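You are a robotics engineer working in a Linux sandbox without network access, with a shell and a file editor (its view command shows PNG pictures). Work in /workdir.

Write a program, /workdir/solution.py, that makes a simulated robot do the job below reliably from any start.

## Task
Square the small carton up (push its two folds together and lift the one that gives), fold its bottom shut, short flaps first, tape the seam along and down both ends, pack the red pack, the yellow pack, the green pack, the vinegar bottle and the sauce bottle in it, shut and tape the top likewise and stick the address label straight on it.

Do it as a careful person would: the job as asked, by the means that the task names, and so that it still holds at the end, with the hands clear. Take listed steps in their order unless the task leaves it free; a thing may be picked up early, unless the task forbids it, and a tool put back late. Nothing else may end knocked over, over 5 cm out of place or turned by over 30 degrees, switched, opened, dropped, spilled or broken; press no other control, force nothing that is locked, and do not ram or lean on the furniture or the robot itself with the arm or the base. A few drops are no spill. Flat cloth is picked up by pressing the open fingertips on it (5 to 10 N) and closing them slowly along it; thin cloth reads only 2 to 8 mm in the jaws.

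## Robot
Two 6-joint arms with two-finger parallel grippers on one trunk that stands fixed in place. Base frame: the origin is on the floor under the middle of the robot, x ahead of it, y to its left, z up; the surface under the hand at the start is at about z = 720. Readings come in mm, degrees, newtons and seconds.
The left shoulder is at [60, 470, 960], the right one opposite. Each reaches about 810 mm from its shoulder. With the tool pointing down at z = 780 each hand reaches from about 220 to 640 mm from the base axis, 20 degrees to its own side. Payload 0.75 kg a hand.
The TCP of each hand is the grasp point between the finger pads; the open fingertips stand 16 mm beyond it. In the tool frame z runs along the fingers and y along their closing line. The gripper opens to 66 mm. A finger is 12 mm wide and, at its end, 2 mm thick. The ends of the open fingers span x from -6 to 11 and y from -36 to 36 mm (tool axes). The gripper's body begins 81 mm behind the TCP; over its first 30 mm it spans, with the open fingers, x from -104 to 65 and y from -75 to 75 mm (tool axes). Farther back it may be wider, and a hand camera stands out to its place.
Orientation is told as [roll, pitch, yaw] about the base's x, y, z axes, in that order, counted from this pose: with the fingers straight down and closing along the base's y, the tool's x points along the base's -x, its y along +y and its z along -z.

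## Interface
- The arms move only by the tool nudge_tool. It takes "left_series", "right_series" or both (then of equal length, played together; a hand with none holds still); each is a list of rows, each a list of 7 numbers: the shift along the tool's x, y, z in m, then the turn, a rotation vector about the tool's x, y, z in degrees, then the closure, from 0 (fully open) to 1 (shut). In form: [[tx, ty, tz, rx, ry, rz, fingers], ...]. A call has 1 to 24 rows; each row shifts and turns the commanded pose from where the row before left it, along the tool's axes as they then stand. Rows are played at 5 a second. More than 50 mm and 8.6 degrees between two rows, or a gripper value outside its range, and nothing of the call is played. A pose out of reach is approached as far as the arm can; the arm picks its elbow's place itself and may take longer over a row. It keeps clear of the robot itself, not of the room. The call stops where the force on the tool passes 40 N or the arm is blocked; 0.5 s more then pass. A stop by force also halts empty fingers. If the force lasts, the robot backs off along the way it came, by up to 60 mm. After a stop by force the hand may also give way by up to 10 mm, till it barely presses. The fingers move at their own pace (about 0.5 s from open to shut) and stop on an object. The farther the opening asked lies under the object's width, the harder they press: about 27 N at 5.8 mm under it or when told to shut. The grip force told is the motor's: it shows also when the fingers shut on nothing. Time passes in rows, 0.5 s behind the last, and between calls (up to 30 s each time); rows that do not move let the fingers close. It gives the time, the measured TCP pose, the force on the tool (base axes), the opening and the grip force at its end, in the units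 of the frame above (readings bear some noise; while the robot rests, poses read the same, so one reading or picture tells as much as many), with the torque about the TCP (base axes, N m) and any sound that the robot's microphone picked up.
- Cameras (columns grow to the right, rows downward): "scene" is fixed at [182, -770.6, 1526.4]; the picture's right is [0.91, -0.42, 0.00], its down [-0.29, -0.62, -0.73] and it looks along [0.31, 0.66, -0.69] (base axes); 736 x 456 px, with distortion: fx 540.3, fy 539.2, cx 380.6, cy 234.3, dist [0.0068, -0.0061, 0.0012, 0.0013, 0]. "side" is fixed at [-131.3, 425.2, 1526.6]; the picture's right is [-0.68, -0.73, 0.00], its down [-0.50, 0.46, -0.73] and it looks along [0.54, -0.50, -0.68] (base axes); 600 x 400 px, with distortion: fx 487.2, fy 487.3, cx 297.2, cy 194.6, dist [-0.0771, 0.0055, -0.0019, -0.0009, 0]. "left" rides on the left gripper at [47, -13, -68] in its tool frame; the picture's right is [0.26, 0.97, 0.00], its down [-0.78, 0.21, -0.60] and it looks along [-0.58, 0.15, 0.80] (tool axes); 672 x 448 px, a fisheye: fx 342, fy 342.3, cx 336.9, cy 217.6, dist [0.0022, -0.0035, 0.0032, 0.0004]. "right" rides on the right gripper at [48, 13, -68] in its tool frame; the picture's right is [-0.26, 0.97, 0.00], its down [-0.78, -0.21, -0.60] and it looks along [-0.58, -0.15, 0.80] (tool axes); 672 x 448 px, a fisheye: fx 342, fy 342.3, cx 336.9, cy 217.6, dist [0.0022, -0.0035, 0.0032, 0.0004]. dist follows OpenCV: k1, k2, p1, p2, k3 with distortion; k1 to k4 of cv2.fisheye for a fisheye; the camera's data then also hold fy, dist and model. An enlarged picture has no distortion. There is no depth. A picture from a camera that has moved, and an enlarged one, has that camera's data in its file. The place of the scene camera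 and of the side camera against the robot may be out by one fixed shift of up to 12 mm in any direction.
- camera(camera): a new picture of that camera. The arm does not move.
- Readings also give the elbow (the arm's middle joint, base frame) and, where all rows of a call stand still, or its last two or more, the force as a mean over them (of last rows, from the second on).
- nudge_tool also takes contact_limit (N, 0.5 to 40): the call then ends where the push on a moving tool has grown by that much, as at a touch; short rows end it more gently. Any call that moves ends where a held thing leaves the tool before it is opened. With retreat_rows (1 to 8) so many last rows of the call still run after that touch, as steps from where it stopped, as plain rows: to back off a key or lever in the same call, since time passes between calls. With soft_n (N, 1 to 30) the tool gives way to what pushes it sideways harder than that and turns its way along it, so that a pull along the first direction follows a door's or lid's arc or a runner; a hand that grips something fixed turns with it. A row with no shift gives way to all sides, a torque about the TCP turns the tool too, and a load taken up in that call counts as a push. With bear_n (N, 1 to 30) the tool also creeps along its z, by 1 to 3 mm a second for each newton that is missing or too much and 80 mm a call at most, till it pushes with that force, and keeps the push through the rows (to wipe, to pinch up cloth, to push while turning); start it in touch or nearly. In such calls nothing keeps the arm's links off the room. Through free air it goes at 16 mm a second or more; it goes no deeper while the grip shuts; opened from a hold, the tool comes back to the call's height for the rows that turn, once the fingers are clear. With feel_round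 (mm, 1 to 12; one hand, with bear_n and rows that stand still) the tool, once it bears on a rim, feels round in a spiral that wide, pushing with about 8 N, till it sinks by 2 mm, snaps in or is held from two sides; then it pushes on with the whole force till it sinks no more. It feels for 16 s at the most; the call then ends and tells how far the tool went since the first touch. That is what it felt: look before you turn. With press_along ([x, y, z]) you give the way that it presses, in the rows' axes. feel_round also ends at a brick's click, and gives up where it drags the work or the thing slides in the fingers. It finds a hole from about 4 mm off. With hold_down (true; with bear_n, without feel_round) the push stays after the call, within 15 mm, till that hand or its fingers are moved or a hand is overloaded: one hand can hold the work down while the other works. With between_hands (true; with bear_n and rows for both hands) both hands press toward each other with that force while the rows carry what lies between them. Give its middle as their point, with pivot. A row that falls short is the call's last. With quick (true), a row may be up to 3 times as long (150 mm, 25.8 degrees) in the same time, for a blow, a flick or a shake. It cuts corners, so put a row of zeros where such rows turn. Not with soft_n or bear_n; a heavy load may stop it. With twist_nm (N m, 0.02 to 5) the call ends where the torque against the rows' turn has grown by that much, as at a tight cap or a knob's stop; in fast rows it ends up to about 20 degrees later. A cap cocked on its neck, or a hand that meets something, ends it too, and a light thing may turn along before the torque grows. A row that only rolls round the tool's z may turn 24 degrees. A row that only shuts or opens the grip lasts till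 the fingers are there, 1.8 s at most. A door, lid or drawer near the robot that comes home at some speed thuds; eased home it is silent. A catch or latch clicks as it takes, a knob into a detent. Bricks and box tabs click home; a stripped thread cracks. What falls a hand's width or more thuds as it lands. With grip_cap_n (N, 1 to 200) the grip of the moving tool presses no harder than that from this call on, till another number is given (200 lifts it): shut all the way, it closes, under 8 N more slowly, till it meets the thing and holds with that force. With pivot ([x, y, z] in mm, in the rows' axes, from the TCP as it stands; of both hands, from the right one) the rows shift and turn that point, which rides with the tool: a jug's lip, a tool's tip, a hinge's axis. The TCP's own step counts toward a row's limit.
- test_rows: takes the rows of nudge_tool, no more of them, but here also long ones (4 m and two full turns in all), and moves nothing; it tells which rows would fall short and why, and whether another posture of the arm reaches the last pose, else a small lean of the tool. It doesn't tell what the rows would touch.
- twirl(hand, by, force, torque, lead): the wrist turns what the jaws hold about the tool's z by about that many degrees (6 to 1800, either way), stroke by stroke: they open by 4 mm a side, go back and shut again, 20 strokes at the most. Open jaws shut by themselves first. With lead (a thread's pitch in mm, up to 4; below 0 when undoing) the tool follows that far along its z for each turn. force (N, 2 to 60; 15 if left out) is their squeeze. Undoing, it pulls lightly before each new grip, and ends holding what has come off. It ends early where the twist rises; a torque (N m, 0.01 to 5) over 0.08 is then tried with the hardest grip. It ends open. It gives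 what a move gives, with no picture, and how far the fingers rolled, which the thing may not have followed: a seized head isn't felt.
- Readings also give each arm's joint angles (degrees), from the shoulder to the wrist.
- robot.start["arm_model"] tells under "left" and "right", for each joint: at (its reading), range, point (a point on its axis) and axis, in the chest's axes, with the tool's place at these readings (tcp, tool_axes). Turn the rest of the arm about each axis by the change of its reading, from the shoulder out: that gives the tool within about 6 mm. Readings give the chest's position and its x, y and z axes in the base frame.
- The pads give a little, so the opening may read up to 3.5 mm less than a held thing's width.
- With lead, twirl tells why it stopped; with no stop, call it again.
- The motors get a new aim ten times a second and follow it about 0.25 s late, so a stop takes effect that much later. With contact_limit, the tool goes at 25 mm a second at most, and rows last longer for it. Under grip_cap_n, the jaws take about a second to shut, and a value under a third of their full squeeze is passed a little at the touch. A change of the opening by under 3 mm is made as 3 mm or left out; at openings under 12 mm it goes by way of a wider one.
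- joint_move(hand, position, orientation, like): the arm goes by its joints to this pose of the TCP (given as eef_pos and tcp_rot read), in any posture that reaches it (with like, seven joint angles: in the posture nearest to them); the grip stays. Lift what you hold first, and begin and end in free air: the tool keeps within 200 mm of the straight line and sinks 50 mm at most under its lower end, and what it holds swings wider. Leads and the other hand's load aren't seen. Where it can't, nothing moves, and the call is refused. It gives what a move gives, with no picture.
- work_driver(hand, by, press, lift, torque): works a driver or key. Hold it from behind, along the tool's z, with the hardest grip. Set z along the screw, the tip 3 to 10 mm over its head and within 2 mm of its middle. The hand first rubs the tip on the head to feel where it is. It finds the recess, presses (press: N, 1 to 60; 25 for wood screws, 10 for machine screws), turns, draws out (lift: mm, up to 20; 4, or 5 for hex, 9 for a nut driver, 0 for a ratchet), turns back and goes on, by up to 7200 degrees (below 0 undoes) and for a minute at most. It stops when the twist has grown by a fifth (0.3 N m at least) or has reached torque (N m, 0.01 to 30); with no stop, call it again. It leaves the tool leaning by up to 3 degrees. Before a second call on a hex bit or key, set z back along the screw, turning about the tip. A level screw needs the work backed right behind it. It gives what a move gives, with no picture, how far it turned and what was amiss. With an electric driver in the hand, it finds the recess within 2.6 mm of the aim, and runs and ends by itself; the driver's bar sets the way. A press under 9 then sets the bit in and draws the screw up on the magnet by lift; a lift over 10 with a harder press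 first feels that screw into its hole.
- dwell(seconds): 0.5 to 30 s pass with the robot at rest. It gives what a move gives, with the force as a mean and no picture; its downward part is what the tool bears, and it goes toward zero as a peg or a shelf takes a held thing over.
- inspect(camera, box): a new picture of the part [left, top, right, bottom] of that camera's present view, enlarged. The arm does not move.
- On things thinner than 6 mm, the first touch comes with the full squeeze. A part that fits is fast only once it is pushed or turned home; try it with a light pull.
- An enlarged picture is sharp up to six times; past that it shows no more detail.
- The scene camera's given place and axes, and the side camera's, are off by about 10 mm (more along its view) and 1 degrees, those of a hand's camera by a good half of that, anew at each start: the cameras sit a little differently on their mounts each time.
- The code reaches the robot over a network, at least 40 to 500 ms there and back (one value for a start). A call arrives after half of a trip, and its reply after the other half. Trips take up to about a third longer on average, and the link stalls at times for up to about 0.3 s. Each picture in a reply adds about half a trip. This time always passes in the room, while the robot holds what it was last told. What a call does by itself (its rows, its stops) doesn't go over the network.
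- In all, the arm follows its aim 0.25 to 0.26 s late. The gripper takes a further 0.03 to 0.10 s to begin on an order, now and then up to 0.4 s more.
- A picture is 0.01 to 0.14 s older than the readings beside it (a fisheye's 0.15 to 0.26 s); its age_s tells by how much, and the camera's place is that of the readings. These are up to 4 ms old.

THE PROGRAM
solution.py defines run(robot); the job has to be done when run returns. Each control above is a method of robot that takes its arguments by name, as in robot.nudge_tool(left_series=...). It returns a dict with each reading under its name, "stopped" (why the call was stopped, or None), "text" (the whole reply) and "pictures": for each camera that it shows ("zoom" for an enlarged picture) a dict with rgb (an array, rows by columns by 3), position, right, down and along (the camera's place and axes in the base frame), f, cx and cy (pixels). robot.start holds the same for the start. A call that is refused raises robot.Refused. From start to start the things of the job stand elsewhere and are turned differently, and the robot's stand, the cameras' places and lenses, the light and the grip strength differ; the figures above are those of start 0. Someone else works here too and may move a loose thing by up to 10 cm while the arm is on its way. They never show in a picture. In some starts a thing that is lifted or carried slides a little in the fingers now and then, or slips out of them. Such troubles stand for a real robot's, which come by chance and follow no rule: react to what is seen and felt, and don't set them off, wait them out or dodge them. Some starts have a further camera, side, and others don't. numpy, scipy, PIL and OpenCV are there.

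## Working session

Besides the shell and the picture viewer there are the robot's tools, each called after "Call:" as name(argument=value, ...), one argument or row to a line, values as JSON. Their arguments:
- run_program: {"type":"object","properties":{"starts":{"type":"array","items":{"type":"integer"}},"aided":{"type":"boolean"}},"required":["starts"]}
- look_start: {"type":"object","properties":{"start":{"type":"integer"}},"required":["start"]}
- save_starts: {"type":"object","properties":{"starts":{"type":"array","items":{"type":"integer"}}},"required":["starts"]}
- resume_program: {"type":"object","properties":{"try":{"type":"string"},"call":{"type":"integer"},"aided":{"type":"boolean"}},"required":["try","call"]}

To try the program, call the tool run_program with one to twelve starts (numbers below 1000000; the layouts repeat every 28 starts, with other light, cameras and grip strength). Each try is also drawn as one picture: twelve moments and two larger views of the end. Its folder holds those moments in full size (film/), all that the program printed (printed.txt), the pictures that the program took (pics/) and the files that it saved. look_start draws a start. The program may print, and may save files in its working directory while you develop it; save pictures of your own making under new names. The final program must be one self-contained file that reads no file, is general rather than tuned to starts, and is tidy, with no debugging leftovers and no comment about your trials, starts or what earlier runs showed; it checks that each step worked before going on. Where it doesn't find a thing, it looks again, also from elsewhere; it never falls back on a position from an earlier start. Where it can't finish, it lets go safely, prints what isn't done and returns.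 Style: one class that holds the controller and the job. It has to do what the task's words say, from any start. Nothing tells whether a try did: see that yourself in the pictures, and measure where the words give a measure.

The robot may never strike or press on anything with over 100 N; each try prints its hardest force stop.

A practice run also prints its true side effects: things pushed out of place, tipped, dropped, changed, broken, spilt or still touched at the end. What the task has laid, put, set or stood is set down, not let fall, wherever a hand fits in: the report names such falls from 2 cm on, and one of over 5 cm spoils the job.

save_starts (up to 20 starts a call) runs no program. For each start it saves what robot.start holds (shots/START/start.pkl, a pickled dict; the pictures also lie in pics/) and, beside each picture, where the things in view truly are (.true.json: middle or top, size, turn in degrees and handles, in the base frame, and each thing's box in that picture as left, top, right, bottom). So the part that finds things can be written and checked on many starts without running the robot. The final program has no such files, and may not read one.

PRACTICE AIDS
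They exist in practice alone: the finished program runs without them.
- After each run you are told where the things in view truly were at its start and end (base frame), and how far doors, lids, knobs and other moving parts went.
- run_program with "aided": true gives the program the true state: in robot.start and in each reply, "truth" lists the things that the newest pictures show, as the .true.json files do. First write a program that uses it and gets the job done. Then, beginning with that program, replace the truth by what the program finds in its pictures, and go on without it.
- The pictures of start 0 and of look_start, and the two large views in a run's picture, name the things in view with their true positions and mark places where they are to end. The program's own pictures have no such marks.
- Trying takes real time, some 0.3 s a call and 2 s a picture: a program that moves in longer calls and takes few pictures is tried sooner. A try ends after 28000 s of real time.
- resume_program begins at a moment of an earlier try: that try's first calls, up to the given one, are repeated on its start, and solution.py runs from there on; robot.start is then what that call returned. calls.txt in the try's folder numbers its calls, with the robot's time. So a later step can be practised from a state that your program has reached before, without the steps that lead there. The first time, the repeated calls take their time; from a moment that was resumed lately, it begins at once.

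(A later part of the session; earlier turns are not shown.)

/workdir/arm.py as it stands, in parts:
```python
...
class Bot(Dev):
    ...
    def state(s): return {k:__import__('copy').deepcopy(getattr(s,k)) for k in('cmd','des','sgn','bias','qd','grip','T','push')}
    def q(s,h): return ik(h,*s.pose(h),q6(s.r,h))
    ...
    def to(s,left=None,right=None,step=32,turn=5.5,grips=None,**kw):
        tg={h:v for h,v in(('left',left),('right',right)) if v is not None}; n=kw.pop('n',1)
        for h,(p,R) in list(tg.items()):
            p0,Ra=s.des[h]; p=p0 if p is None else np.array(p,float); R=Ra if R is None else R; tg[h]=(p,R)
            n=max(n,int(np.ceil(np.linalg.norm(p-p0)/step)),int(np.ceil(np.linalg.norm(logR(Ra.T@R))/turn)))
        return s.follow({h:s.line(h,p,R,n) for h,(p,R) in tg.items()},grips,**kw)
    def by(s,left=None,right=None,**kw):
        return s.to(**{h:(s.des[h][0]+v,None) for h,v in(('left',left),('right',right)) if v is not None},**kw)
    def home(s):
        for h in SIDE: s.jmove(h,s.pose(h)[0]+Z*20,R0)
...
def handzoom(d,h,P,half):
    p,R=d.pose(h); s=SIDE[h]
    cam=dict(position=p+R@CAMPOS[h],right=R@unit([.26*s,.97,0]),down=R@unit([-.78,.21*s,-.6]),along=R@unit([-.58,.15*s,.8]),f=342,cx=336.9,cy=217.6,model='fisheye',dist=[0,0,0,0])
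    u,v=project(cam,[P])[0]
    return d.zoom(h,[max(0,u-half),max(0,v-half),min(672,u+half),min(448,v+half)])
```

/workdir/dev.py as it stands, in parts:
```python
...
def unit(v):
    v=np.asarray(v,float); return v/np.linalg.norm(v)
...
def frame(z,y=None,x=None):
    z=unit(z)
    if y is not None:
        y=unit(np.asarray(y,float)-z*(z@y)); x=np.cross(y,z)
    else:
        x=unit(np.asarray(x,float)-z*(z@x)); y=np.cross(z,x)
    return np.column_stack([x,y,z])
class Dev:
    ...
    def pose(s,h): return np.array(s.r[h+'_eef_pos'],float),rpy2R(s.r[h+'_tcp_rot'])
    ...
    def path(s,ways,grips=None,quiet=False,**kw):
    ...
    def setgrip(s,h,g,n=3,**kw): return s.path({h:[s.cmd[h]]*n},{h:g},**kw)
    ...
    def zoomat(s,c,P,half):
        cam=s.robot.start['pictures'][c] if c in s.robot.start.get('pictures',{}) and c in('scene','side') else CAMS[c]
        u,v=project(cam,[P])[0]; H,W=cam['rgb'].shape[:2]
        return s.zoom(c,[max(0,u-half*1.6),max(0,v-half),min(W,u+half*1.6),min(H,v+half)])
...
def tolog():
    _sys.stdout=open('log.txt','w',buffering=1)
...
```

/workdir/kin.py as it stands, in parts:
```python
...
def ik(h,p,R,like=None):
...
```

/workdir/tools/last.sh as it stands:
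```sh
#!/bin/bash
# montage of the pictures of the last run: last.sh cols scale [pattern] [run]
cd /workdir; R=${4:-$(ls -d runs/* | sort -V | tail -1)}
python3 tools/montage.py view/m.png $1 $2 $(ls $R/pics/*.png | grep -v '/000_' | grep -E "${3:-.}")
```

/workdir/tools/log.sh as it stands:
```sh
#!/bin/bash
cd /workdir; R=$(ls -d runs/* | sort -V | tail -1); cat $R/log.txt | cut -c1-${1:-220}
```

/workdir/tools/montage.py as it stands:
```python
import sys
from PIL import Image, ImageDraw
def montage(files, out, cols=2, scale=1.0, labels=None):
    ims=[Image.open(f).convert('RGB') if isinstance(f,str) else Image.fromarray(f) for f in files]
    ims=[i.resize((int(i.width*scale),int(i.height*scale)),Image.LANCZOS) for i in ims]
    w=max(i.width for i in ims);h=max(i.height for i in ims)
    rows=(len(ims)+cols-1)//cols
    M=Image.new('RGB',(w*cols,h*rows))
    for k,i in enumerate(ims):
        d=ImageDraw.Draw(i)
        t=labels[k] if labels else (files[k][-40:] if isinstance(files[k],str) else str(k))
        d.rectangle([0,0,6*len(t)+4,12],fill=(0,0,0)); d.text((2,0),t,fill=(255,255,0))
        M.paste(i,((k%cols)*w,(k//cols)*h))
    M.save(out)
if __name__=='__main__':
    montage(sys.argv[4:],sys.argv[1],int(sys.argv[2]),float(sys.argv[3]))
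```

View /workdir/view/m.png

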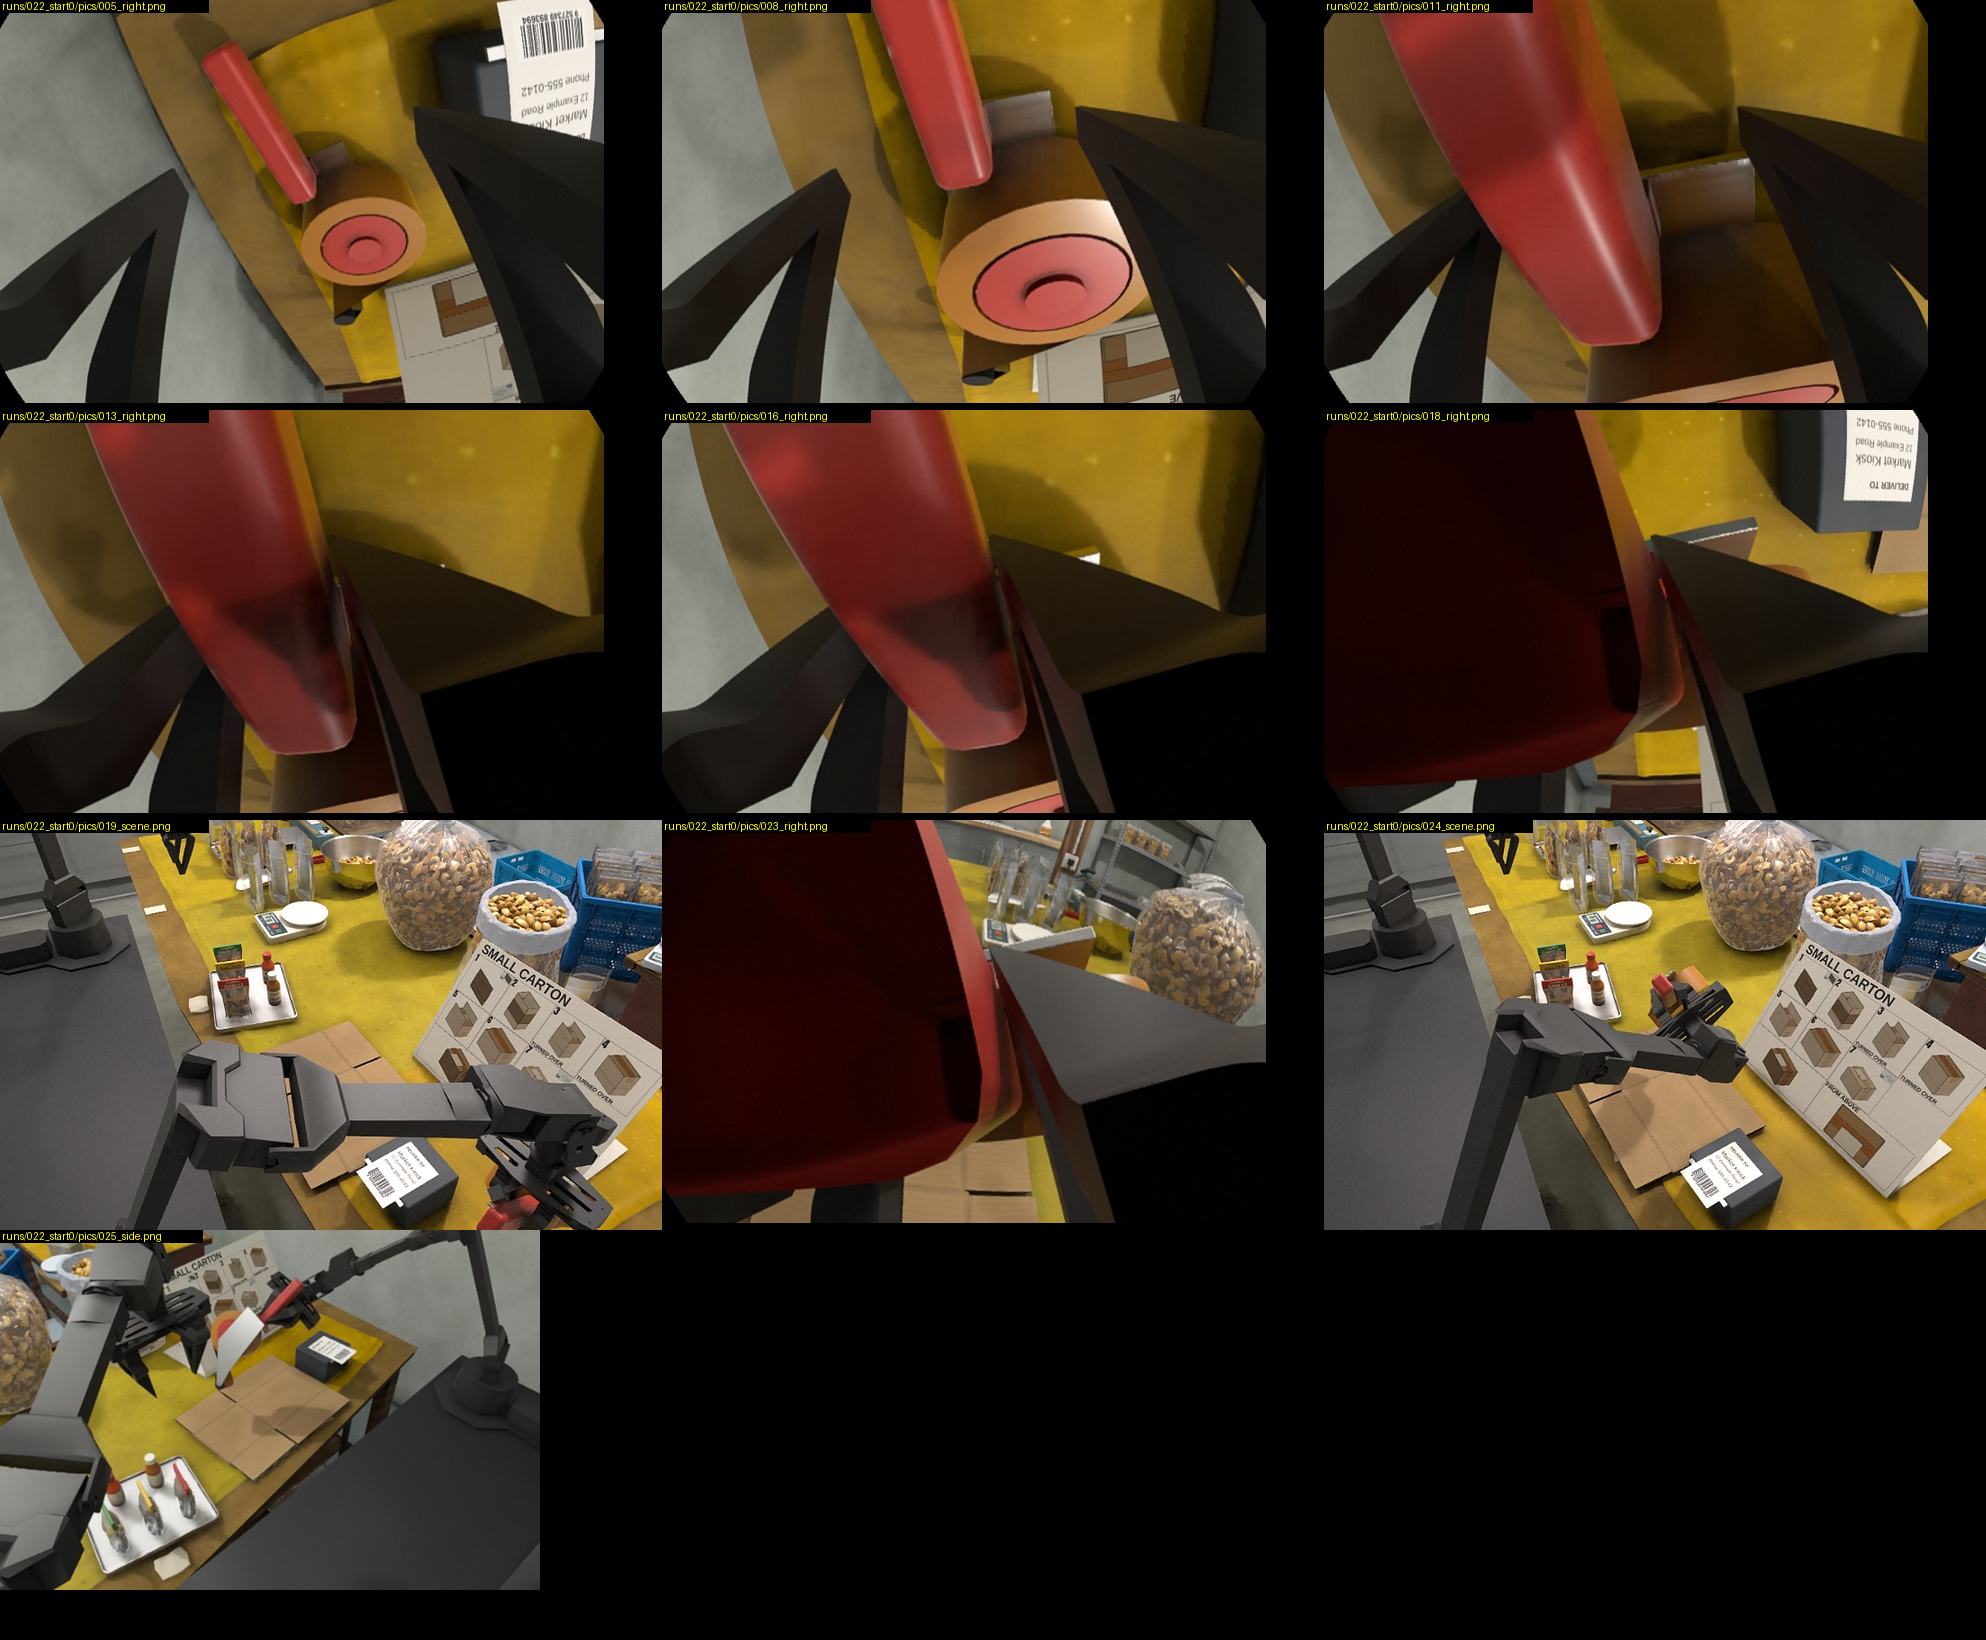

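```bash
cd /workdir
cat > gunlib.py <<'EOF'
from arm import *
def gun(d):
    for t in d.r.get('truth',[]):
        if 'tape' in t['name'] or 'strip' in t['name']: print('    ',{k:v for k,v in t.items() if k not in('box','size')})
BETA=37
def gun_in_tool(beta=BETA):
    c,s=np.cos(np.radians(beta)),np.sin(np.radians(beta))
    return np.column_stack([[-c,0,s],[0,1,0],[-s,0,-c]])
GT=gun_in_tool(); GRIP=np.array([-48,-14,-4.]); ROLLER=np.array([140.5,-49.5,0])
def gunpose(P,e,move):
    """tool pose for roller centre P, handle elevation e over the direction of travel `move` (level)"""
    m=unit(move); e=np.radians(e); a=-(m*np.cos(e)+Z*np.sin(e)); b=-m*np.sin(e)+Z*np.cos(e)
    G=np.column_stack([a,b,np.cross(a,b)]); return np.array(P,float)+G@(GRIP-ROLLER),G@GT.T
def roller(d):
    p,R=d.pose('right'); return p+R@GT@(ROLLER-GRIP)
def grab(d):
    g=d.T['red tape gun']; G=Rz(g['yaw']); p=np.array(g['centre'],float)+G@GRIP; R=G@GT.T
    d.to(right=(p+Z*70,R)); d.to(right=(p+Z*50,R)); d.to(right=(p+Z*2,R),step=12,say=1)
    d.setgrip('right',1,5); gun(d)
    d.by(right=Z*30,step=8,say=1,free=False,push={'right':Z*3.7}); gun(d)
    d.by(right=Z*170,step=20,say=1,free=False); gun(d)
EOF
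cat > solution.py <<'EOF'
import sys,os; sys.path.insert(0,'/workdir')
from gunlib import *
def run(robot):
    tolog(); d=Bot(robot); d.home()
    d.to(right=([430,-560,900],R0)); d.cam('right'); gun(d); grab(d)
    RL=frame([0,-.55,-1],x=[0,1,0]); pl=np.array([450,-10,742.])
    print(ik('left',pl,RL))
    d.to(left=(pl+Z*60,RL)); d.to(left=(pl+Z*20,RL)); d.to(left=(pl,RL),step=6,free=False,push={'left':-Z*8},say=1)
    m=np.array([-1,0,0.]); P=np.array([525,-190,746.])
    d.to(right=([450,-330,1000],None),free=False)
    p,R=gunpose(P+Z*60,70,m); print(ik('right',p,R,d.q('right')))
    d.to(right=(p,R),free=False,say=1,step=20,turn=4); gun(d); print(roller(d)); d.cam('left'); d.cam('side')
    d.to(right=gunpose(P+Z*20,70,m),say=1,step=10); gun(d); print(roller(d))
    pickle.dump(d.state(),open('/workdir/st.pkl','wb'))
    d.to(right=gunpose(P,70,m),say=1,step=5,free=False,push={'right':Z*-2}); gun(d); print(roller(d)); handzoom(d,'left',P,110)
    for k in (10,20,40,70,100,130):
        d.to(right=gunpose(P+m*k,70,m),say=1,step=8,free=False); gun(d); print(roller(d)); ang(d)
        if k in(40,130): d.cam('left')
    for e in(90,105,115,125,135):
        d.to(right=gunpose(P+m*130,e,m),say=1,step=12,free=False); gun(d); print(e,roller(d)); handzoom(d,'left',P+m*130,90)
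    d.to(right=gunpose(P+m*150+Z*50,135,m),say=1,step=8,free=False); gun(d); d.cam('left'); d.cam('side'); d.cam('scene')
EOF
```

```text
(no output)
```

Call:
run_program(
  starts=[0],
  aided=true,
)

```text
start 0: the program ran to its end; ended at 73 s after 43 calls; force stops 0; side effects: sampler left is still touched; post gun is still touched; picture: runs/023_start0/film.png
truly, at the start (base frame, mm): small carton middle [460.0, -76.0, 722.0], turned -87.0 degrees; red pack middle [355.0, 174.0, 782.0], turned -14.0 degrees; small carton inside top [398.0, -80.0, 798.0], turned -87.0 degrees; yellow pack middle [370.0, 247.0, 782.0], turned -11.0 degrees; green pack middle [384.0, 321.0, 782.0], turned -8.0 degrees; vinegar bottle middle [454.0, 185.0, 772.0], turned -11.0 degrees; sauce bottle middle [472.0, 274.0, 772.0], turned -11.0 degrees; address label middle [460.0, -409.0, 795.0], turned -84.0 degrees; small carton left bottom flap middle [356.0, -47.0, 728.0], turned to 0.0 degrees (shut 90.0, open 0.0); small carton front bottom flap middle [354.0, -82.0, 722.0], turned to 0.0 degrees (shut 90.0, open 0.0); small carton back bottom flap middle [363.0, -232.0, 731.0], turned to 0.0 degrees (shut 90.0, open 0.0); small carton left wall middle [458.0, -41.0, 728.0], turned to 2.0 degrees (shut 90.0, open 0.0); small carton right bottom flap middle [369.0, -267.0, 724.0], turned to -0.0 degrees (shut 90.0, open 0.0); sampler tray middle [409.0, 240.0, 727.0], turned -11.0 degrees; small carton back wall middle [469.0, -226.0, 731.0], turned to 178.0 degrees (shut 90.0, open 0.0); small carton left top flap middle [560.0, -35.0, 728.0], turned to 0.0 degrees (shut 90.0, open 0.0)
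truly, at the end (base frame, mm): small carton middle [461.0, -77.0, 722.0], turned -87.0 degrees; red pack middle [355.0, 174.0, 782.0], turned -14.0 degrees; small carton inside top [399.0, -81.0, 798.0], turned -87.0 degrees; yellow pack middle [370.0, 247.0, 782.0], turned -11.0 degrees; green pack middle [384.0, 321.0, 782.0], turned -8.0 degrees; vinegar bottle middle [454.0, 185.0, 772.0], turned -11.0 degrees; sauce bottle middle [472.0, 274.0, 772.0], turned -11.0 degrees; address label middle [460.0, -409.0, 795.0], turned -84.0 degrees; small carton left wall middle [459.0, -42.0, 728.0], turned to 2.0 degrees (shut 90.0, open 0.0); red tape gun middle [504.0, -188.0, 836.0], turned -179.0 degrees; small carton left top flap middle [562.0, -37.0, 728.0], turned to 0.0 degrees (shut 90.0, open 0.0); small carton left bottom flap middle [357.0, -48.0, 728.0], turned to 0.0 degrees (shut 90.0, open 0.0); small carton front top flap middle [567.0, -72.0, 722.0], turned to 0.1 degrees (shut 90.0, open 0.0); small carton front bottom flap middle [355.0, -83.0, 722.0], turned to 0.1 degrees (shut 90.0, open 0.0); small carton back top flap middle [575.0, -221.0, 731.0], turned to 0.0 degrees (shut 90.0, open 0.0); small carton back wall middle [469.0, -227.0, 731.0], turned to 178.0 degrees (shut 90.0, open 0.0)
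truly, parts that move: small carton left bottom flap turns from 90 (shut) to 0 (open) degrees: 0 at the start, 0 to 0 on the way, 0 at the end; small carton front bottom flap turns from 90 (shut) to 0 (open) degrees: 0 at the start, 0 to 0.1 on the way, 0.1 at the end; small carton back bottom flap turns from 90 (shut) to 0 (open) degrees: 0 at the start, 0 to 0.4 on the way, 0.4 at the end; small carton left wall turns from 90 (shut) to 0 (open) degrees: 2 at the start, 2 to 2 on the way, 2 at the end; small carton right bottom flap turns from 90 (shut) to 0 (open) degrees: -0 at the start, -0 to -0 on the way, -0 at the end; small carton back wall turns from 90 (shut) to 0 (open) degrees: 178 at the start, 178 to 178 on the way, 178 at the end; small carton left top flap turns from 90 (shut) to 0 (open) degrees: 0 at the start, 0 to 0 on the way, 0 at the end; small carton right top flap turns from 90 (shut) to 0 (open) degrees: -0 at the start, -0 to -0 on the way, -0 at the end
```

```bash
cd /workdir; tools/log.sh 300 | sed -E 's/(bbf|btf|fbf|ftf|lbf|ltf|rbf|rtf|bw|rw):-?[0-9.]+ //g; s/array//g' | sed "s/'name': 'red tape gun', //"; tools/last.sh 4 0.7 'zoom|left|side'
```

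```text
     {'centre': [552.0, -571.0, 749.0], 'yaw': 12.0, 'tilt': 0, 'foot_top_z': [720.0, 778.0], 'handles': [[464.0, -607.0, 749.0]]}
t13 r p[ 507.7 -594.9  747.2] e[-0.3 -0.2  0.2] er[-0.2 -0.  -0.2] F[-1.   1.5  2.6] w66.0 g0 q[ -24   35  117   99   21 -130]
t16 r p[ 508.9 -597.1  747.2] e[-4.7 -0.  -4.9] er[ 0.3  0.7 -0.6] F[-0.4  0.  -0.4] w22.0 g26.8 q[ -25   35    0  117  100   21 -130] 
     {'centre': [552.0, -565.0, 749.0], 'yaw': 11.0, 'tilt': 0, 'foot_top_z': [720.0, 778.0], 'handles': [[463.0, -600.0, 749.0]]}
t17 r p[ 503.3 -594.9  771.6] e[-4.7 -0.2 -5.4] er[-0.   0.8  0.2] F[ 2.8 -1.3 -8.3] w21.6 g27 q[ -25   31  118   87   21 -117]
     {'centre': [546.0, -561.0, 770.0], 'yaw': 13.0, 'tilt': 4, 'foot_top_z': [731.0, 809.0], 'handles': [[459.0, -599.0, 776.0]]}
t20 r p[ 506.6 -595.6  944.3] e[-1.4 -0.9 -2.7] er[-0.   0.6  0.3] F[ 1.  -0.1 -7.6] w21.6 g27 q[-25   8 111  37  37 -62]
     {'centre': [551.0, -565.0, 943.0], 'yaw': 12.0, 'tilt': 4, 'foot_top_z': [904.0, 982.0], 'handles': [[463.0, -602.0, 948.0]]}
[ 44.5  58.5  61.3  30.1  43.2 -64.6]
t28 l p[451.   -8.7 740.7] e[ 1.   1.3 -1.3] er[ 0.1 -0.3 -0.2] F[-6.3  7.2 11.6] w65.2 g0 q[ 44  59  61  30  43 -65]
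[17.6 15.8 98.7 64.5 50.8 60.4]
t38 r p[ 491.4 -184.8  993. ] e[-2.5  1.2 -2.3] er[-0.2  1.3 -0.1] F[ 0.2 -1.5 -1.7] w21.6 g27 q[18 16 99 64 51 62]
     {'centre': [520.0, -185.0, 946.0], 'yaw': 0.0, 'tilt': 90, 'foot_top_z': [781.0, 1112.0], 'handles': [[474.0, -186.0, 1030.0]]}
[ 518.3 -189.4  803.1]
t42 r p[ 491.5 -185.3  953.7] e[-2.4  0.7 -1.6] er[ 0.1  1.2 -0.2] F[ 0.2  1.  -2.3] w21.6 g27 q[ 18  19 102  70  48  53]
     {'centre': [519.0, -185.0, 907.0], 'yaw': 1.0, 'tilt': 90, 'foot_top_z': [741.0, 1072.0], 'handles': [[473.0, -186.0, 990.0]]}
[ 518.7 -189.1  763.8]
t44 r p[ 494.6 -185.1  940.4] e[0.7 0.9 5.1] er[ 0.3 -0.5 -0. ] F[-1.9 -1.4  9.5] w21.6 g27 q[ 18  21 103  73  47  48]
     {'centre': [523.0, -185.0, 895.0], 'yaw': 2.0, 'tilt': 90, 'foot_top_z': [729.0, 1060.0], 'handles': [[475.0, -186.0, 977.0]]}
[ 527.5 -188.   751.4]
t46 r p[ 485.2 -185.8  939.5] e[1.3 0.2 4.2] er[-0.  -1.6  0.8] F[5.  0.8 1.7] w21.6 g27 q[ 18  20 105  74  47  46]
     {'centre': [515.0, -185.0, 895.0], 'yaw': 2.0, 'tilt': 90, 'foot_top_z': [729.0, 1060.0], 'handles': [[465.0, -187.0, 976.0]]}
[ 521.6 -189.5  751.2]
     lw:2.0 [([461.0, -77.0, 722.0], -87.0, 0)]
t47 r p[ 476.1 -186.8  939.4] e[ 2.2 -0.8  4.1] er[-0.  -1.6  0.7] F[4.8 1.  1.8] w21.6 g27 q[ 18  18 108  75  46  45]
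     {'centre': [506.0, -186.0, 895.0], 'yaw': 2.0, 'tilt': 90, 'foot_top_z': [729.0, 1060.0], 'handles': [[455.0, -188.0, 975.0]]}
[ 512.5 -190.5  751.1]
     lw:2.0 [([461.0, -77.0, 722.0], -87.0, 0)]
t49 r p[ 455.8 -186.2  939.4] e[ 1.9 -0.2  4.1] er[ 0.  -1.7  0.7] F[5.1 1.3 2.8] w21.6 g28 q[ 19  15 112  77  45  42]
     {'centre': [485.0, -186.0, 895.0], 'yaw': 2.0, 'tilt': 90, 'foot_top_z': [729.0, 1060.0], 'handles': [[435.0, -188.0, 975.0]]}
[ 492.6 -189.7  751.1]
     lw:2.0 [([461.0, -77.0, 722.0], -87.0, 0)]
t51 r p[ 425.8 -186.   939.4] e[1.9 0.  4.1] er[-0.  -1.9  0.8] F[4.1 0.9 3.1] w21.6 g27 q[ 21  11 119  80  43  39]
     {'centre': [455.0, -186.0, 895.0], 'yaw': 2.0, 'tilt': 90, 'foot_top_z': [729.0, 1060.0], 'handles': [[405.0, -188.0, 975.0]]}
[ 463.2 -189.6  751.3]
     lw:2.0 [([461.0, -77.0, 722.0], -87.0, 0)]
t53 r p[ 395.3 -187.   939.2] e[ 1.4 -1.   3.9] er[-0.1 -1.7  0.7] F[3.1 0.7 3.2] w21.6 g27 q[ 23   7 125  83  41  37]
     {'centre': [424.0, -187.0, 895.0], 'yaw': 2.0, 'tilt': 90, 'foot_top_z': [729.0, 1060.0], 'handles': [[374.0, -189.0, 975.0]]}
[ 432.1 -190.9  750.9]
     lw:2.0 [([461.0, -77.0, 722.0], -87.0, 0)]
t55 r p[ 365.1 -186.1  938.6] e[ 1.2 -0.1  3.3] er[-0.1 -1.9  0.8] F[4.5 0.5 2.3] w21.6 g28 q[ 25   3 131  87  39  34]
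     {'centre': [394.0, -186.0, 895.0], 'yaw': 2.0, 'tilt': 90, 'foot_top_z': [729.0, 1060.0], 'handles': [[344.0, -188.0, 975.0]]}
[ 402.4 -190.1  750.5]
     lw:2.0 [([461.0, -77.0, 722.0], -87.0, 0)]
t58 r p[ 434.5 -185.5  939.9] e[4.  0.5 5.4] er[ 0.7  0.2 -1.1] F[-2.3 -0.8  6.7] w21.6 g27 q[ 18  17 108  66  56  69]
     {'centre': [446.0, -187.0, 885.0], 'yaw': -147.0, 'tilt': 89, 'foot_top_z': [731.0, 1040.0], 'handles': [[430.0, -187.0, 979.0]]}
90 [ 398.4 -186.5  751.5]
t60 r p[ 479.3 -186.3  920.1] e[ 1.2 -0.3  1.2] er[-0.2  1.5 -1.2] F[-3.6 -1.4  4. ] w22.0 g28 q[15 31 89 60 70 87]
     {'centre': [475.0, -189.0, 862.0], 'yaw': -177.0, 'tilt': 89, 'foot_top_z': [696.0, 1028.0], 'handles': [[489.0, -187.0, 956.0]]}
105 [ 391.7 -189.   749.5]
t63 r p[ 507.6 -187.6  901.2] e[ 0.8 -1.6 -0.6] er[-0.7  1.5 -1.1] F[-3.7 -0.5  3.8] w22.0 g27 q[14 42 75 58 79 98]
     {'centre': [495.0, -190.0, 844.0], 'yaw': -178.0, 'tilt': 89, 'foot_top_z': [679.0, 1009.0], 'handles': [[525.0, -188.0, 934.0]]}
115 [ 391.7 -191.4  748.4]
t65 r p[ 532.6 -188.3  877.3] e[ 0.4 -2.3 -2.7] er[-0.9  1.7 -0.8] F[-6.  -1.2  0.7] w22.0 g27 q[ 13  54  58  59  88 109]
     {'centre': [511.0, -190.0, 822.0], 'yaw': -179.0, 'tilt': 89, 'foot_top_z': [663.0, 981.0], 'handles': [[557.0, -189.0, 905.0]]}
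125 [ 391.5 -192.5  747.4]
t67 r p[ 557.3 -186.8  869.5] e[ 3.9 -0.8 15.3] er[ 0.8  0.5 -0.7] F[-5.8 -1.9 14. ] w22.0 g27 q[ 12  68  34  63  99 124]
     {'centre': [528.0, -187.0, 818.0], 'yaw': 180.0, 'tilt': 89, 'foot_top_z': [669.0, 966.0], 'handles': [[587.0, -186.0, 893.0]]}
135 [ 397.9 -187.4  762.7]
t70 r p[ 531.1 -186.7  888.8] e[ -2.3  -0.7 -15.4] er[-0.7  0.1  0.5] F[10.1  1.7 -6.5] w21.6 g27 q[ 13  58  50  60  96 119]
     {'centre': [504.0, -188.0, 836.0], 'yaw': -179.0, 'tilt': 89, 'foot_top_z': [684.0, 988.0], 'handles': [[559.0, -186.0, 913.0]]}
```

View /workdir/view/m.png

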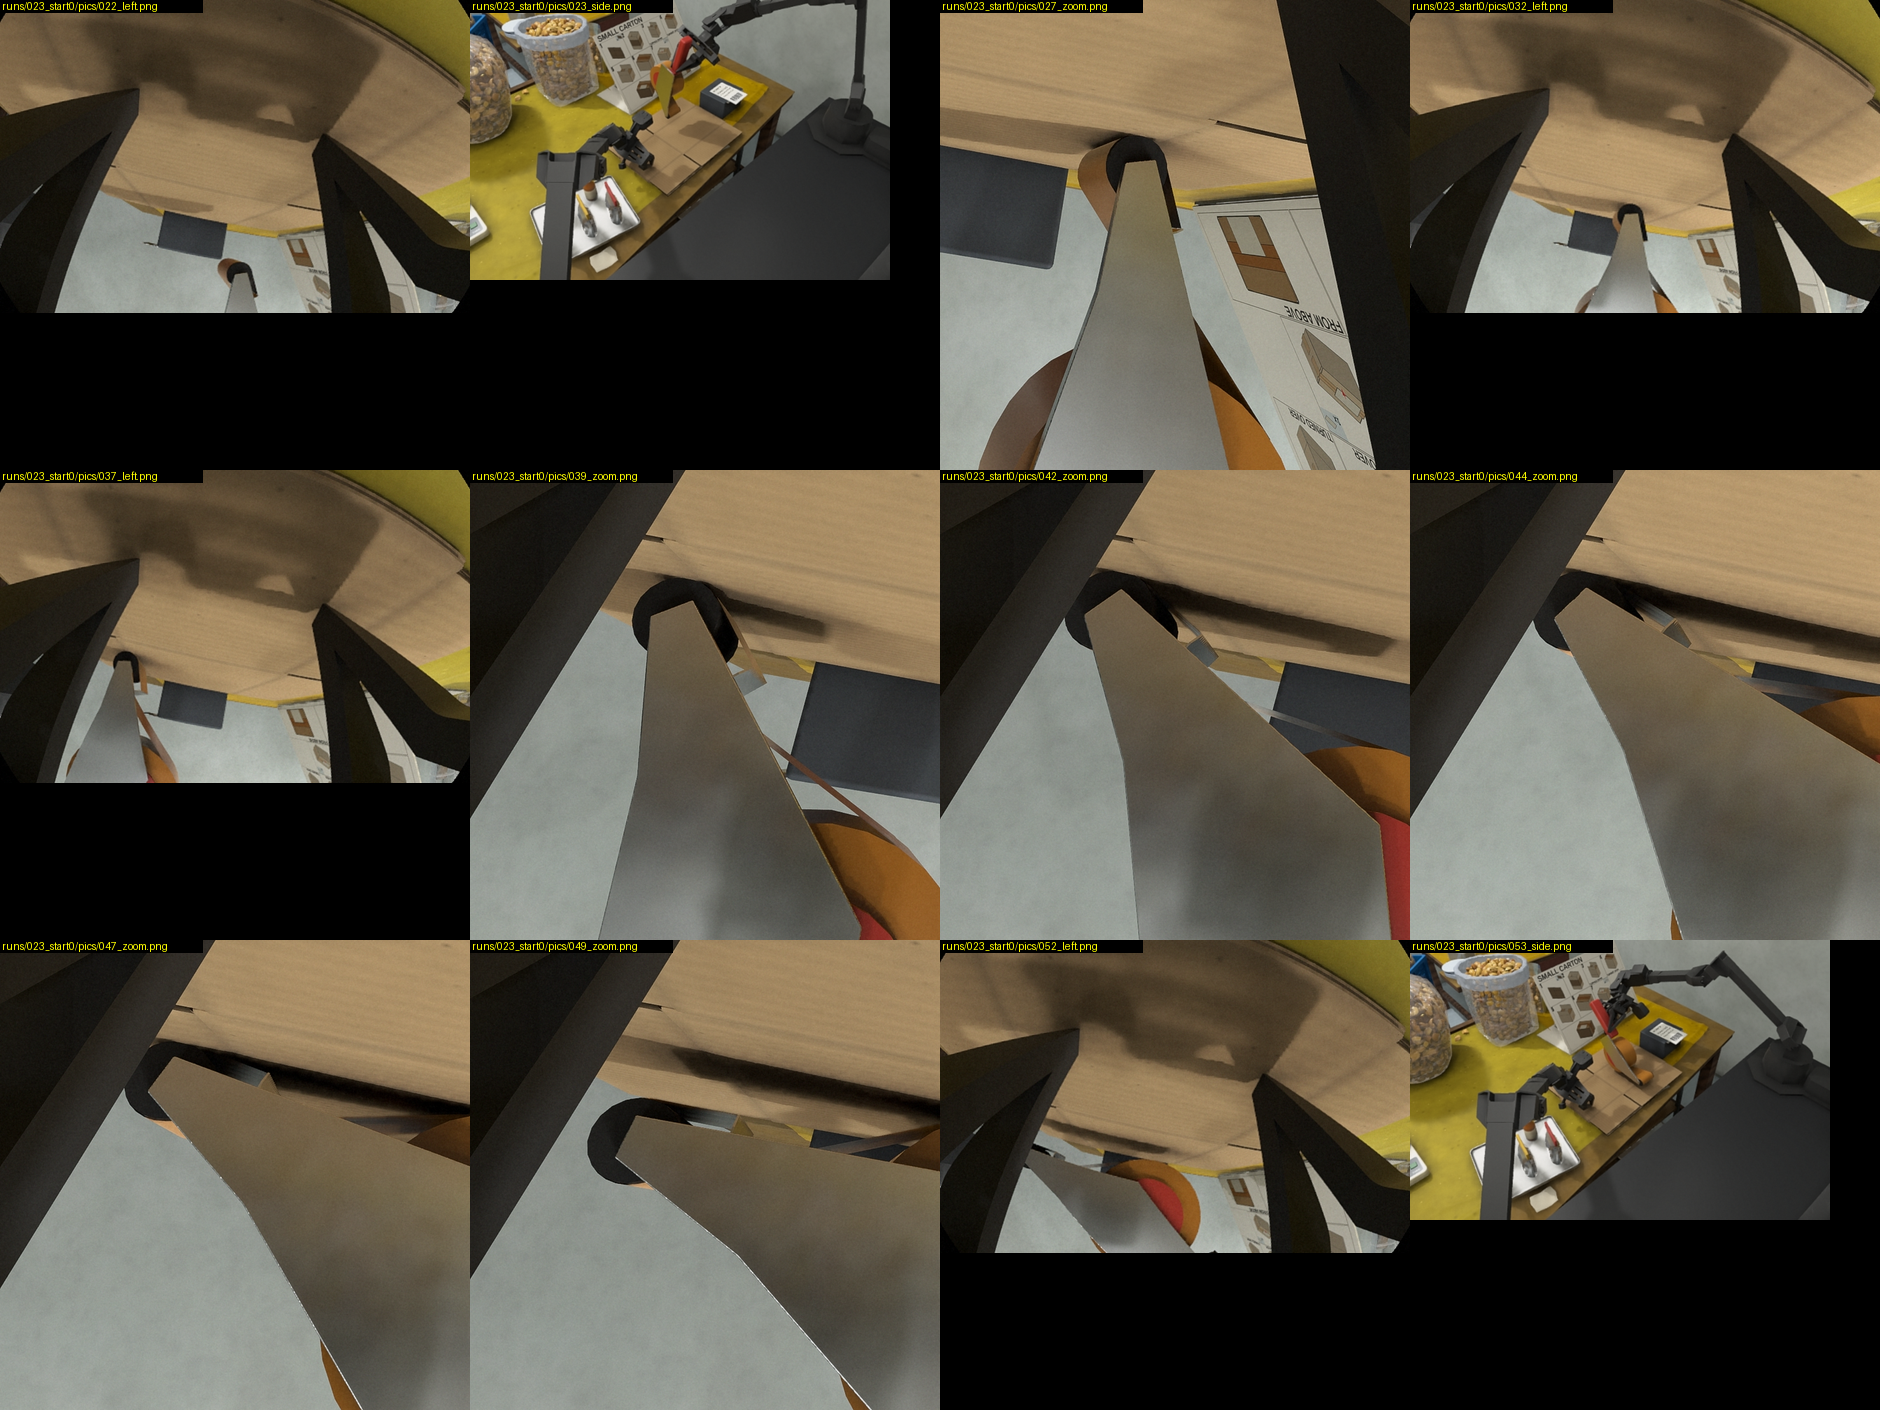

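```bash
cd /workdir; R=runs/023_start0/pics; python3 - <<'EOF'
import cv2
R='/workdir/runs/023_start0/pics/'
a=cv2.resize(cv2.imread(R+'053_side.png')[40:240,180:420],None,fx=3,fy=3,interpolation=cv2.INTER_CUBIC)
b=cv2.resize(cv2.imread(R+'052_left.png')[230:430,80:380],None,fx=3,fy=3,interpolation=cv2.INTER_CUBIC)
c=cv2.imread(R+'027_zoom.png')[:600]
import numpy as np
cv2.imwrite('/workdir/view/m.png',np.hstack([a,b]))
EOF
```

```text
(no output)
```

View /workdir/view/m.png

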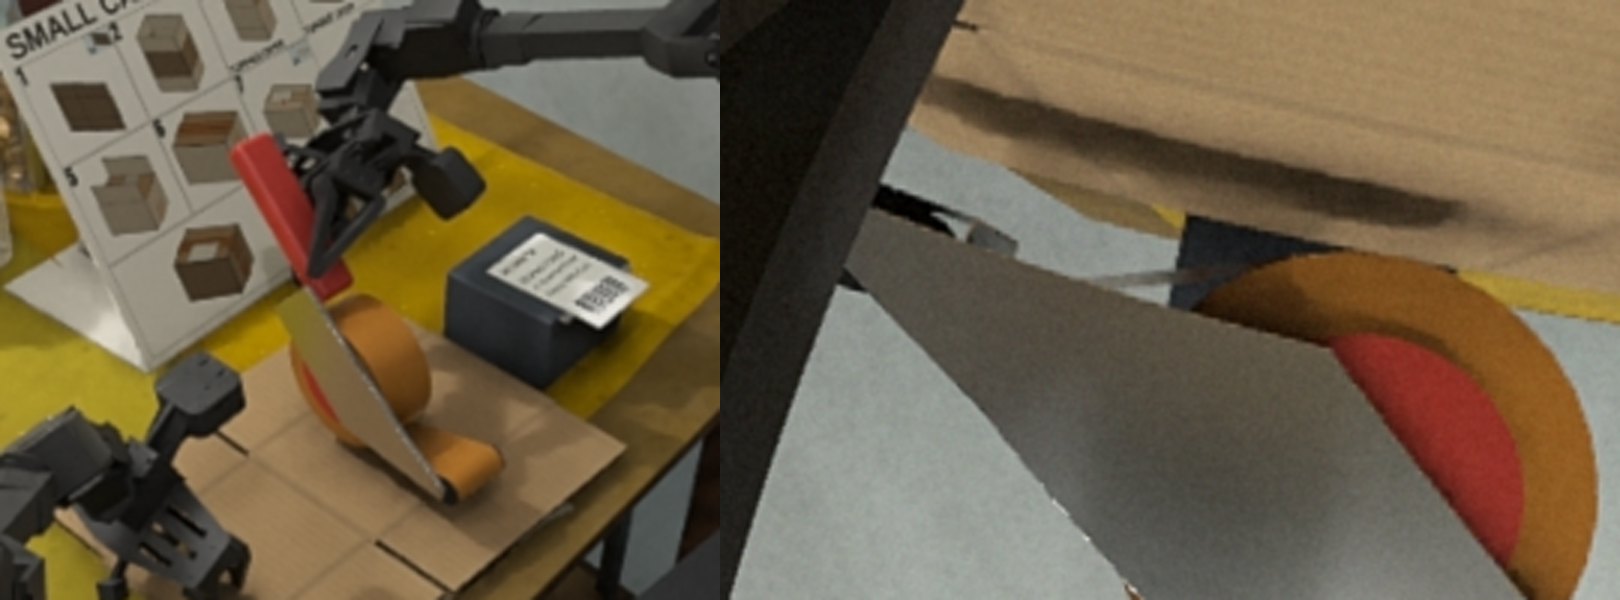

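```bash
cd /workdir; sed -n 17,26p runs/023_start0/calls.txt | cut -c1-60; cat > solution.py <<'EOF'
import sys,os; sys.path.insert(0,'/workdir')
from gunlib import *
def run(robot):
    tolog(); d=Bot(robot,pickle.load(open('/workdir/st.pkl','rb')))
    m=np.array([-1,0,0.])
    for P,e,F,sg in (([500,-190,750.],70,14,1),([500,-190,750.],40,8,1),([480,-190,750.],100,10,1),([480,-190,750.],118,6,1),([440,-190,750.],80,8,-1)):
        P=np.array(P); print('==',P,e,F,sg)
        d.to(right=gunpose(P+Z*25,e,m),step=20,turn=4,free=False,push={'right':Z*3.7}); d.to(right=gunpose(P+Z*15,e,m))
        d.to(right=gunpose(P,e,m),say=1,step=5,free=False,push={'right':Z*(3.7-F)}); print(roller(d)); d.r=robot.dwell(seconds=1.5)
        d.to(right=gunpose(P+m*40*sg,e,m),say=1,step=5,free=False); print(roller(d)); gun(d); handzoom(d,'left',P+m*20*sg,130)
        d.to(right=gunpose(P+m*40*sg+Z*25,e,m),say=1,step=8,free=False,push={'right':Z*3.7})
    d.to(left=([400,250,950],R0),free=False,push={'left':Z*0})
    P=np.array([450,-42,747.]); e=70; F=8
    d.to(right=gunpose(P+Z*25,e,m),step=20,turn=4,free=False,push={'right':Z*3.7}); d.to(right=gunpose(P+Z*15,e,m))
    d.to(right=gunpose(P,e,m),say=1,step=5,free=False,push={'right':Z*(3.7-F)}); print(roller(d)); d.r=robot.dwell(seconds=1.5)
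    d.to(right=gunpose(P+m*60,e,m),say=1,step=5,free=False); print(roller(d)); gun(d); ang(d)
    d.to(right=gunpose(P+m*60+Z*25,e,m),say=1,step=8,free=False,push={'right':Z*3.7})
    d.zoomat('side',P,60); d.zoomat('scene',P,60)
EOF
```

```text
17 39.0 s camera
18 39.7 s camera
19 41.7 s nudge_tool
20 43.6 s nudge_tool
21 44.0 s inspect
22 45.7 s nudge_tool
23 47.0 s nudge_tool
24 48.6 s nudge_tool
25 49.1 s camera
26 51.1 s nudge_tool
```

Call:
resume_program(
  try="023_start0",
  call=19,
  aided=true,
)

```text
start 0: the program crashed; ended at 81 s after 21 calls; force stops 0; side effects: sampler left is still touched; post gun is still touched; picture: runs/024_start0/film.png
truly, at the start (base frame, mm): small carton middle [460.0, -76.0, 722.0], turned -87.0 degrees; red pack middle [355.0, 174.0, 782.0], turned -14.0 degrees; small carton inside top [398.0, -80.0, 798.0], turned -87.0 degrees; yellow pack middle [370.0, 247.0, 782.0], turned -11.0 degrees; green pack middle [384.0, 321.0, 782.0], turned -8.0 degrees; vinegar bottle middle [454.0, 185.0, 772.0], turned -11.0 degrees; sauce bottle middle [472.0, 274.0, 772.0], turned -11.0 degrees; address label middle [460.0, -409.0, 795.0], turned -84.0 degrees; small carton left bottom flap middle [356.0, -47.0, 728.0], turned to 0.0 degrees (shut 90.0, open 0.0); small carton front bottom flap middle [354.0, -82.0, 722.0], turned to 0.0 degrees (shut 90.0, open 0.0); small carton back bottom flap middle [363.0, -232.0, 731.0], turned to 0.0 degrees (shut 90.0, open 0.0); small carton left wall middle [458.0, -41.0, 728.0], turned to 2.0 degrees (shut 90.0, open 0.0); small carton right bottom flap middle [369.0, -267.0, 724.0], turned to -0.0 degrees (shut 90.0, open 0.0); sampler tray middle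 [409.0, 240.0, 727.0], turned -11.0 degrees; small carton back wall middle [469.0, -226.0, 731.0], turned to 178.0 degrees (shut 90.0, open 0.0); small carton left top flap middle [560.0, -35.0, 728.0], turned to 0.0 degrees (shut 90.0, open 0.0)
truly, at the end (base frame, mm): small carton middle [461.0, -78.0, 722.0], turned -87.0 degrees; red pack middle [355.0, 174.0, 782.0], turned -14.0 degrees; small carton inside top [399.0, -81.0, 798.0], turned -87.0 degrees; yellow pack middle [370.0, 247.0, 782.0], turned -11.0 degrees; green pack middle [384.0, 321.0, 782.0], turned -8.0 degrees; vinegar bottle middle [454.0, 185.0, 772.0], turned -11.0 degrees; sauce bottle middle [472.0, 274.0, 772.0], turned -11.0 degrees; address label middle [460.0, -409.0, 795.0], turned -84.0 degrees; small carton left wall middle [459.0, -43.0, 728.0], turned to 2.0 degrees (shut 90.0, open 0.0); red tape gun middle [512.0, -187.0, 894.0], turned -177.0 degrees; small carton left top flap middle [562.0, -37.0, 728.0], turned to 0.0 degrees (shut 90.0, open 0.0); small carton left bottom flap middle [357.0, -48.0, 728.0], turned to 0.0 degrees (shut 90.0, open 0.0); small carton front top flap middle [568.0, -72.0, 722.0], turned to 0.1 degrees (shut 90.0, open 0.0); small carton front bottom flap middle [355.0, -83.0, 722.0], turned to 0.0 degrees (shut 90.0, open 0.0); small carton back wall middle [469.0, -227.0, 731.0], turned to 178.0 degrees (shut 90.0, open 0.0); small carton back top flap middle [576.0, -222.0, 731.0], turned to 0.0 degrees (shut 90.0, open 0.0)
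truly, parts that move: small carton left bottom flap turns from 90 (shut) to 0 (open) degrees: 0 at the start, 0 to 0 on the way, 0 at the end; small carton front bottom flap turns from 90 (shut) to 0 (open) degrees: 0 at the start, 0 to 0 on the way, 0 at the end; small carton back bottom flap turns from 90 (shut) to 0 (open) degrees: 0 at the start, 0 to 0 on the way, 0 at the end; small carton left wall turns from 90 (shut) to 0 (open) degrees: 2 at the start, 2 to 2 on the way, 2 at the end; small carton right bottom flap turns from 90 (shut) to 0 (open) degrees: -0 at the start, -0 to -0 on the way, -0 at the end; small carton back wall turns from 90 (shut) to 0 (open) degrees: 178 at the start, 178 to 178 on the way, 178 at the end; small carton left top flap turns from 90 (shut) to 0 (open) degrees: 0 at the start, 0 to 0 on the way, 0 at the end; small carton right top flap turns from 90 (shut) to 0 (open) degrees: -0 at the start, -0 to -0 on the way, -0 at the end
Traceback (most recent call last):
  File "solution.py", line 8, in run
    d.to(right=gunpose(P+Z*25,e,m),step=20,turn=4,free=False,push={'right':Z*3.7}); d.to(right=gunpose(P+Z*15,e,m))
    ~~~~^^^^^^^^^^^^^^^^^^^^^^^^^^^^^^^^^^^^^^^^^^^^^^^^^^^^^^^^^^^^^^^^^^^^^^^^^^
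  File "/workdir/arm.py", line 58, in to
    return s.follow({h:s.line(h,p,R,n) for h,(p,R) in tg.items()},grips,**kw)
           ~~~~~~~~^^^^^^^^^^^^^^^^^^^^^^^^^^^^^^^^^^^^^^^^^^^^^^^^^^^^^^^^^^
  File "/workdir/arm.py", line 28, in follow
    assert q is not None,('unreachable',h,p)
           ^^^^^^^^^^^^^
AssertionError: ('unreachable', 'right', array([ 599.8, -186. ,  924.8]))
```

```bash
cd /workdir; cat > tools/lg.sh <<'EOF'
#!/bin/bash
/workdir/tools/log.sh 300 | sed -E 's/(bw|rw):-?[0-9.]+ //g; s/[a-z]{3}:-?0\.[0-9] //g; s/array//g' | sed "s/'name': 'red tape gun', //"
EOF
chmod +x tools/lg.sh; tools/lg.sh; tools/last.sh 4 0.7 'zoom'
```

```text
== [ 500. -190.  750.] 70 14 1
t46 r p[ 468.8 -185.1  940.1] e[-0.1  0.9  0.8] er[-0.4 -1.2  0.9] F[-0.7 -0.1 13.8] w21.6 g27 q[ 19  17 109  74  46  45]
[ 503.8 -189.8  751.5]
t51 r p[ 430.5 -188.   938.7] e[ 1.6 -2.  -0.6] er[-1.1 -2.   1.1] F[3.9 1.2 5.3] w21.6 g27 q[ 21  11 118  78  43  41]
[ 468.4 -194.8  750.7]
     {'centre': [460.0, -188.0, 895.0], 'yaw': 0.0, 'tilt': 89, 'foot_top_z': [728.0, 1061.0], 'handles': [[409.0, -189.0, 975.0]]}
t54 r p[ 428.8 -184.6  962.6] e[-0.1  1.4 -1.7] er[-0.1  0.7  0.2] F[ 2.1  0.9 -6.9] w21.6 g27 q[ 21   9 116  73  45  50]
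== [ 500. -190.  750.] 40 8 1
t59 r p[ 374.9 -186.   894.3] e[-3.5  0.  -4.1] er[-1.8 -1.5  1.6] F[-1.2 -0.8  3.8] w21.6 g27 q[ 29  12 141 137  45 -39]
[ 500.4 -191.1  749.2]
t64 r p[ 336.7 -187.2  894.6] e[-1.7 -1.2 -3.8] er[-1.4 -0.9  0.6] F[ 3.1  1.4 -2.7] w21.6 g27 q[ 34   8 148 146  46 -43]
[ 460.6 -193.3  748.3]
     {'centre': [378.0, -183.0, 873.0], 'yaw': 3.0, 'tilt': 89, 'foot_top_z': [727.0, 1019.0], 'handles': [[295.0, -188.0, 919.0]]}
t67 r p[ 338.4 -185.1  923.4] e[-0.   0.9  0. ] er[-0.1  0.  -0.1] F[ 0.6 -0.5 -8. ] w21.6 g27 q[ 34   2 147 142  40 -36]
== [ 480. -190.  750.] 100 10 1
t74 r p[ 549.3 -188.6  928.1] e[ 1.6 -2.6 -1.4] er[-0.3  1.  -1.1] F[ 1.2 -0.2  7.3] w22.0 g27 q[13 41 69 56 74 91]
[ 478.3 -192.3  749.9]
t78 r p[ 507.9 -187.6  924. ] e[ 0.2 -1.6 -5.5] er[-0.7  1.9 -1. ] F[5.2 1.5 2.2] w22.4 g27 q[15 34 82 58 69 87]
[ 434.2 -192.5  746.9]
     {'centre': [507.0, -190.0, 866.0], 'yaw': -178.0, 'tilt': 89, 'foot_top_z': [701.0, 1032.0], 'handles': [[516.0, -188.0, 961.0]]}
t81 r p[ 508.1 -185.3  951.6] e[ 0.4  0.7 -2.9] er[-0.3 -0.3  0.6] F[ 2.3  0.5 -6.5] w21.6 g27 q[15 32 80 57 71 88]
== [ 480. -190.  750.] 118 6 1
```

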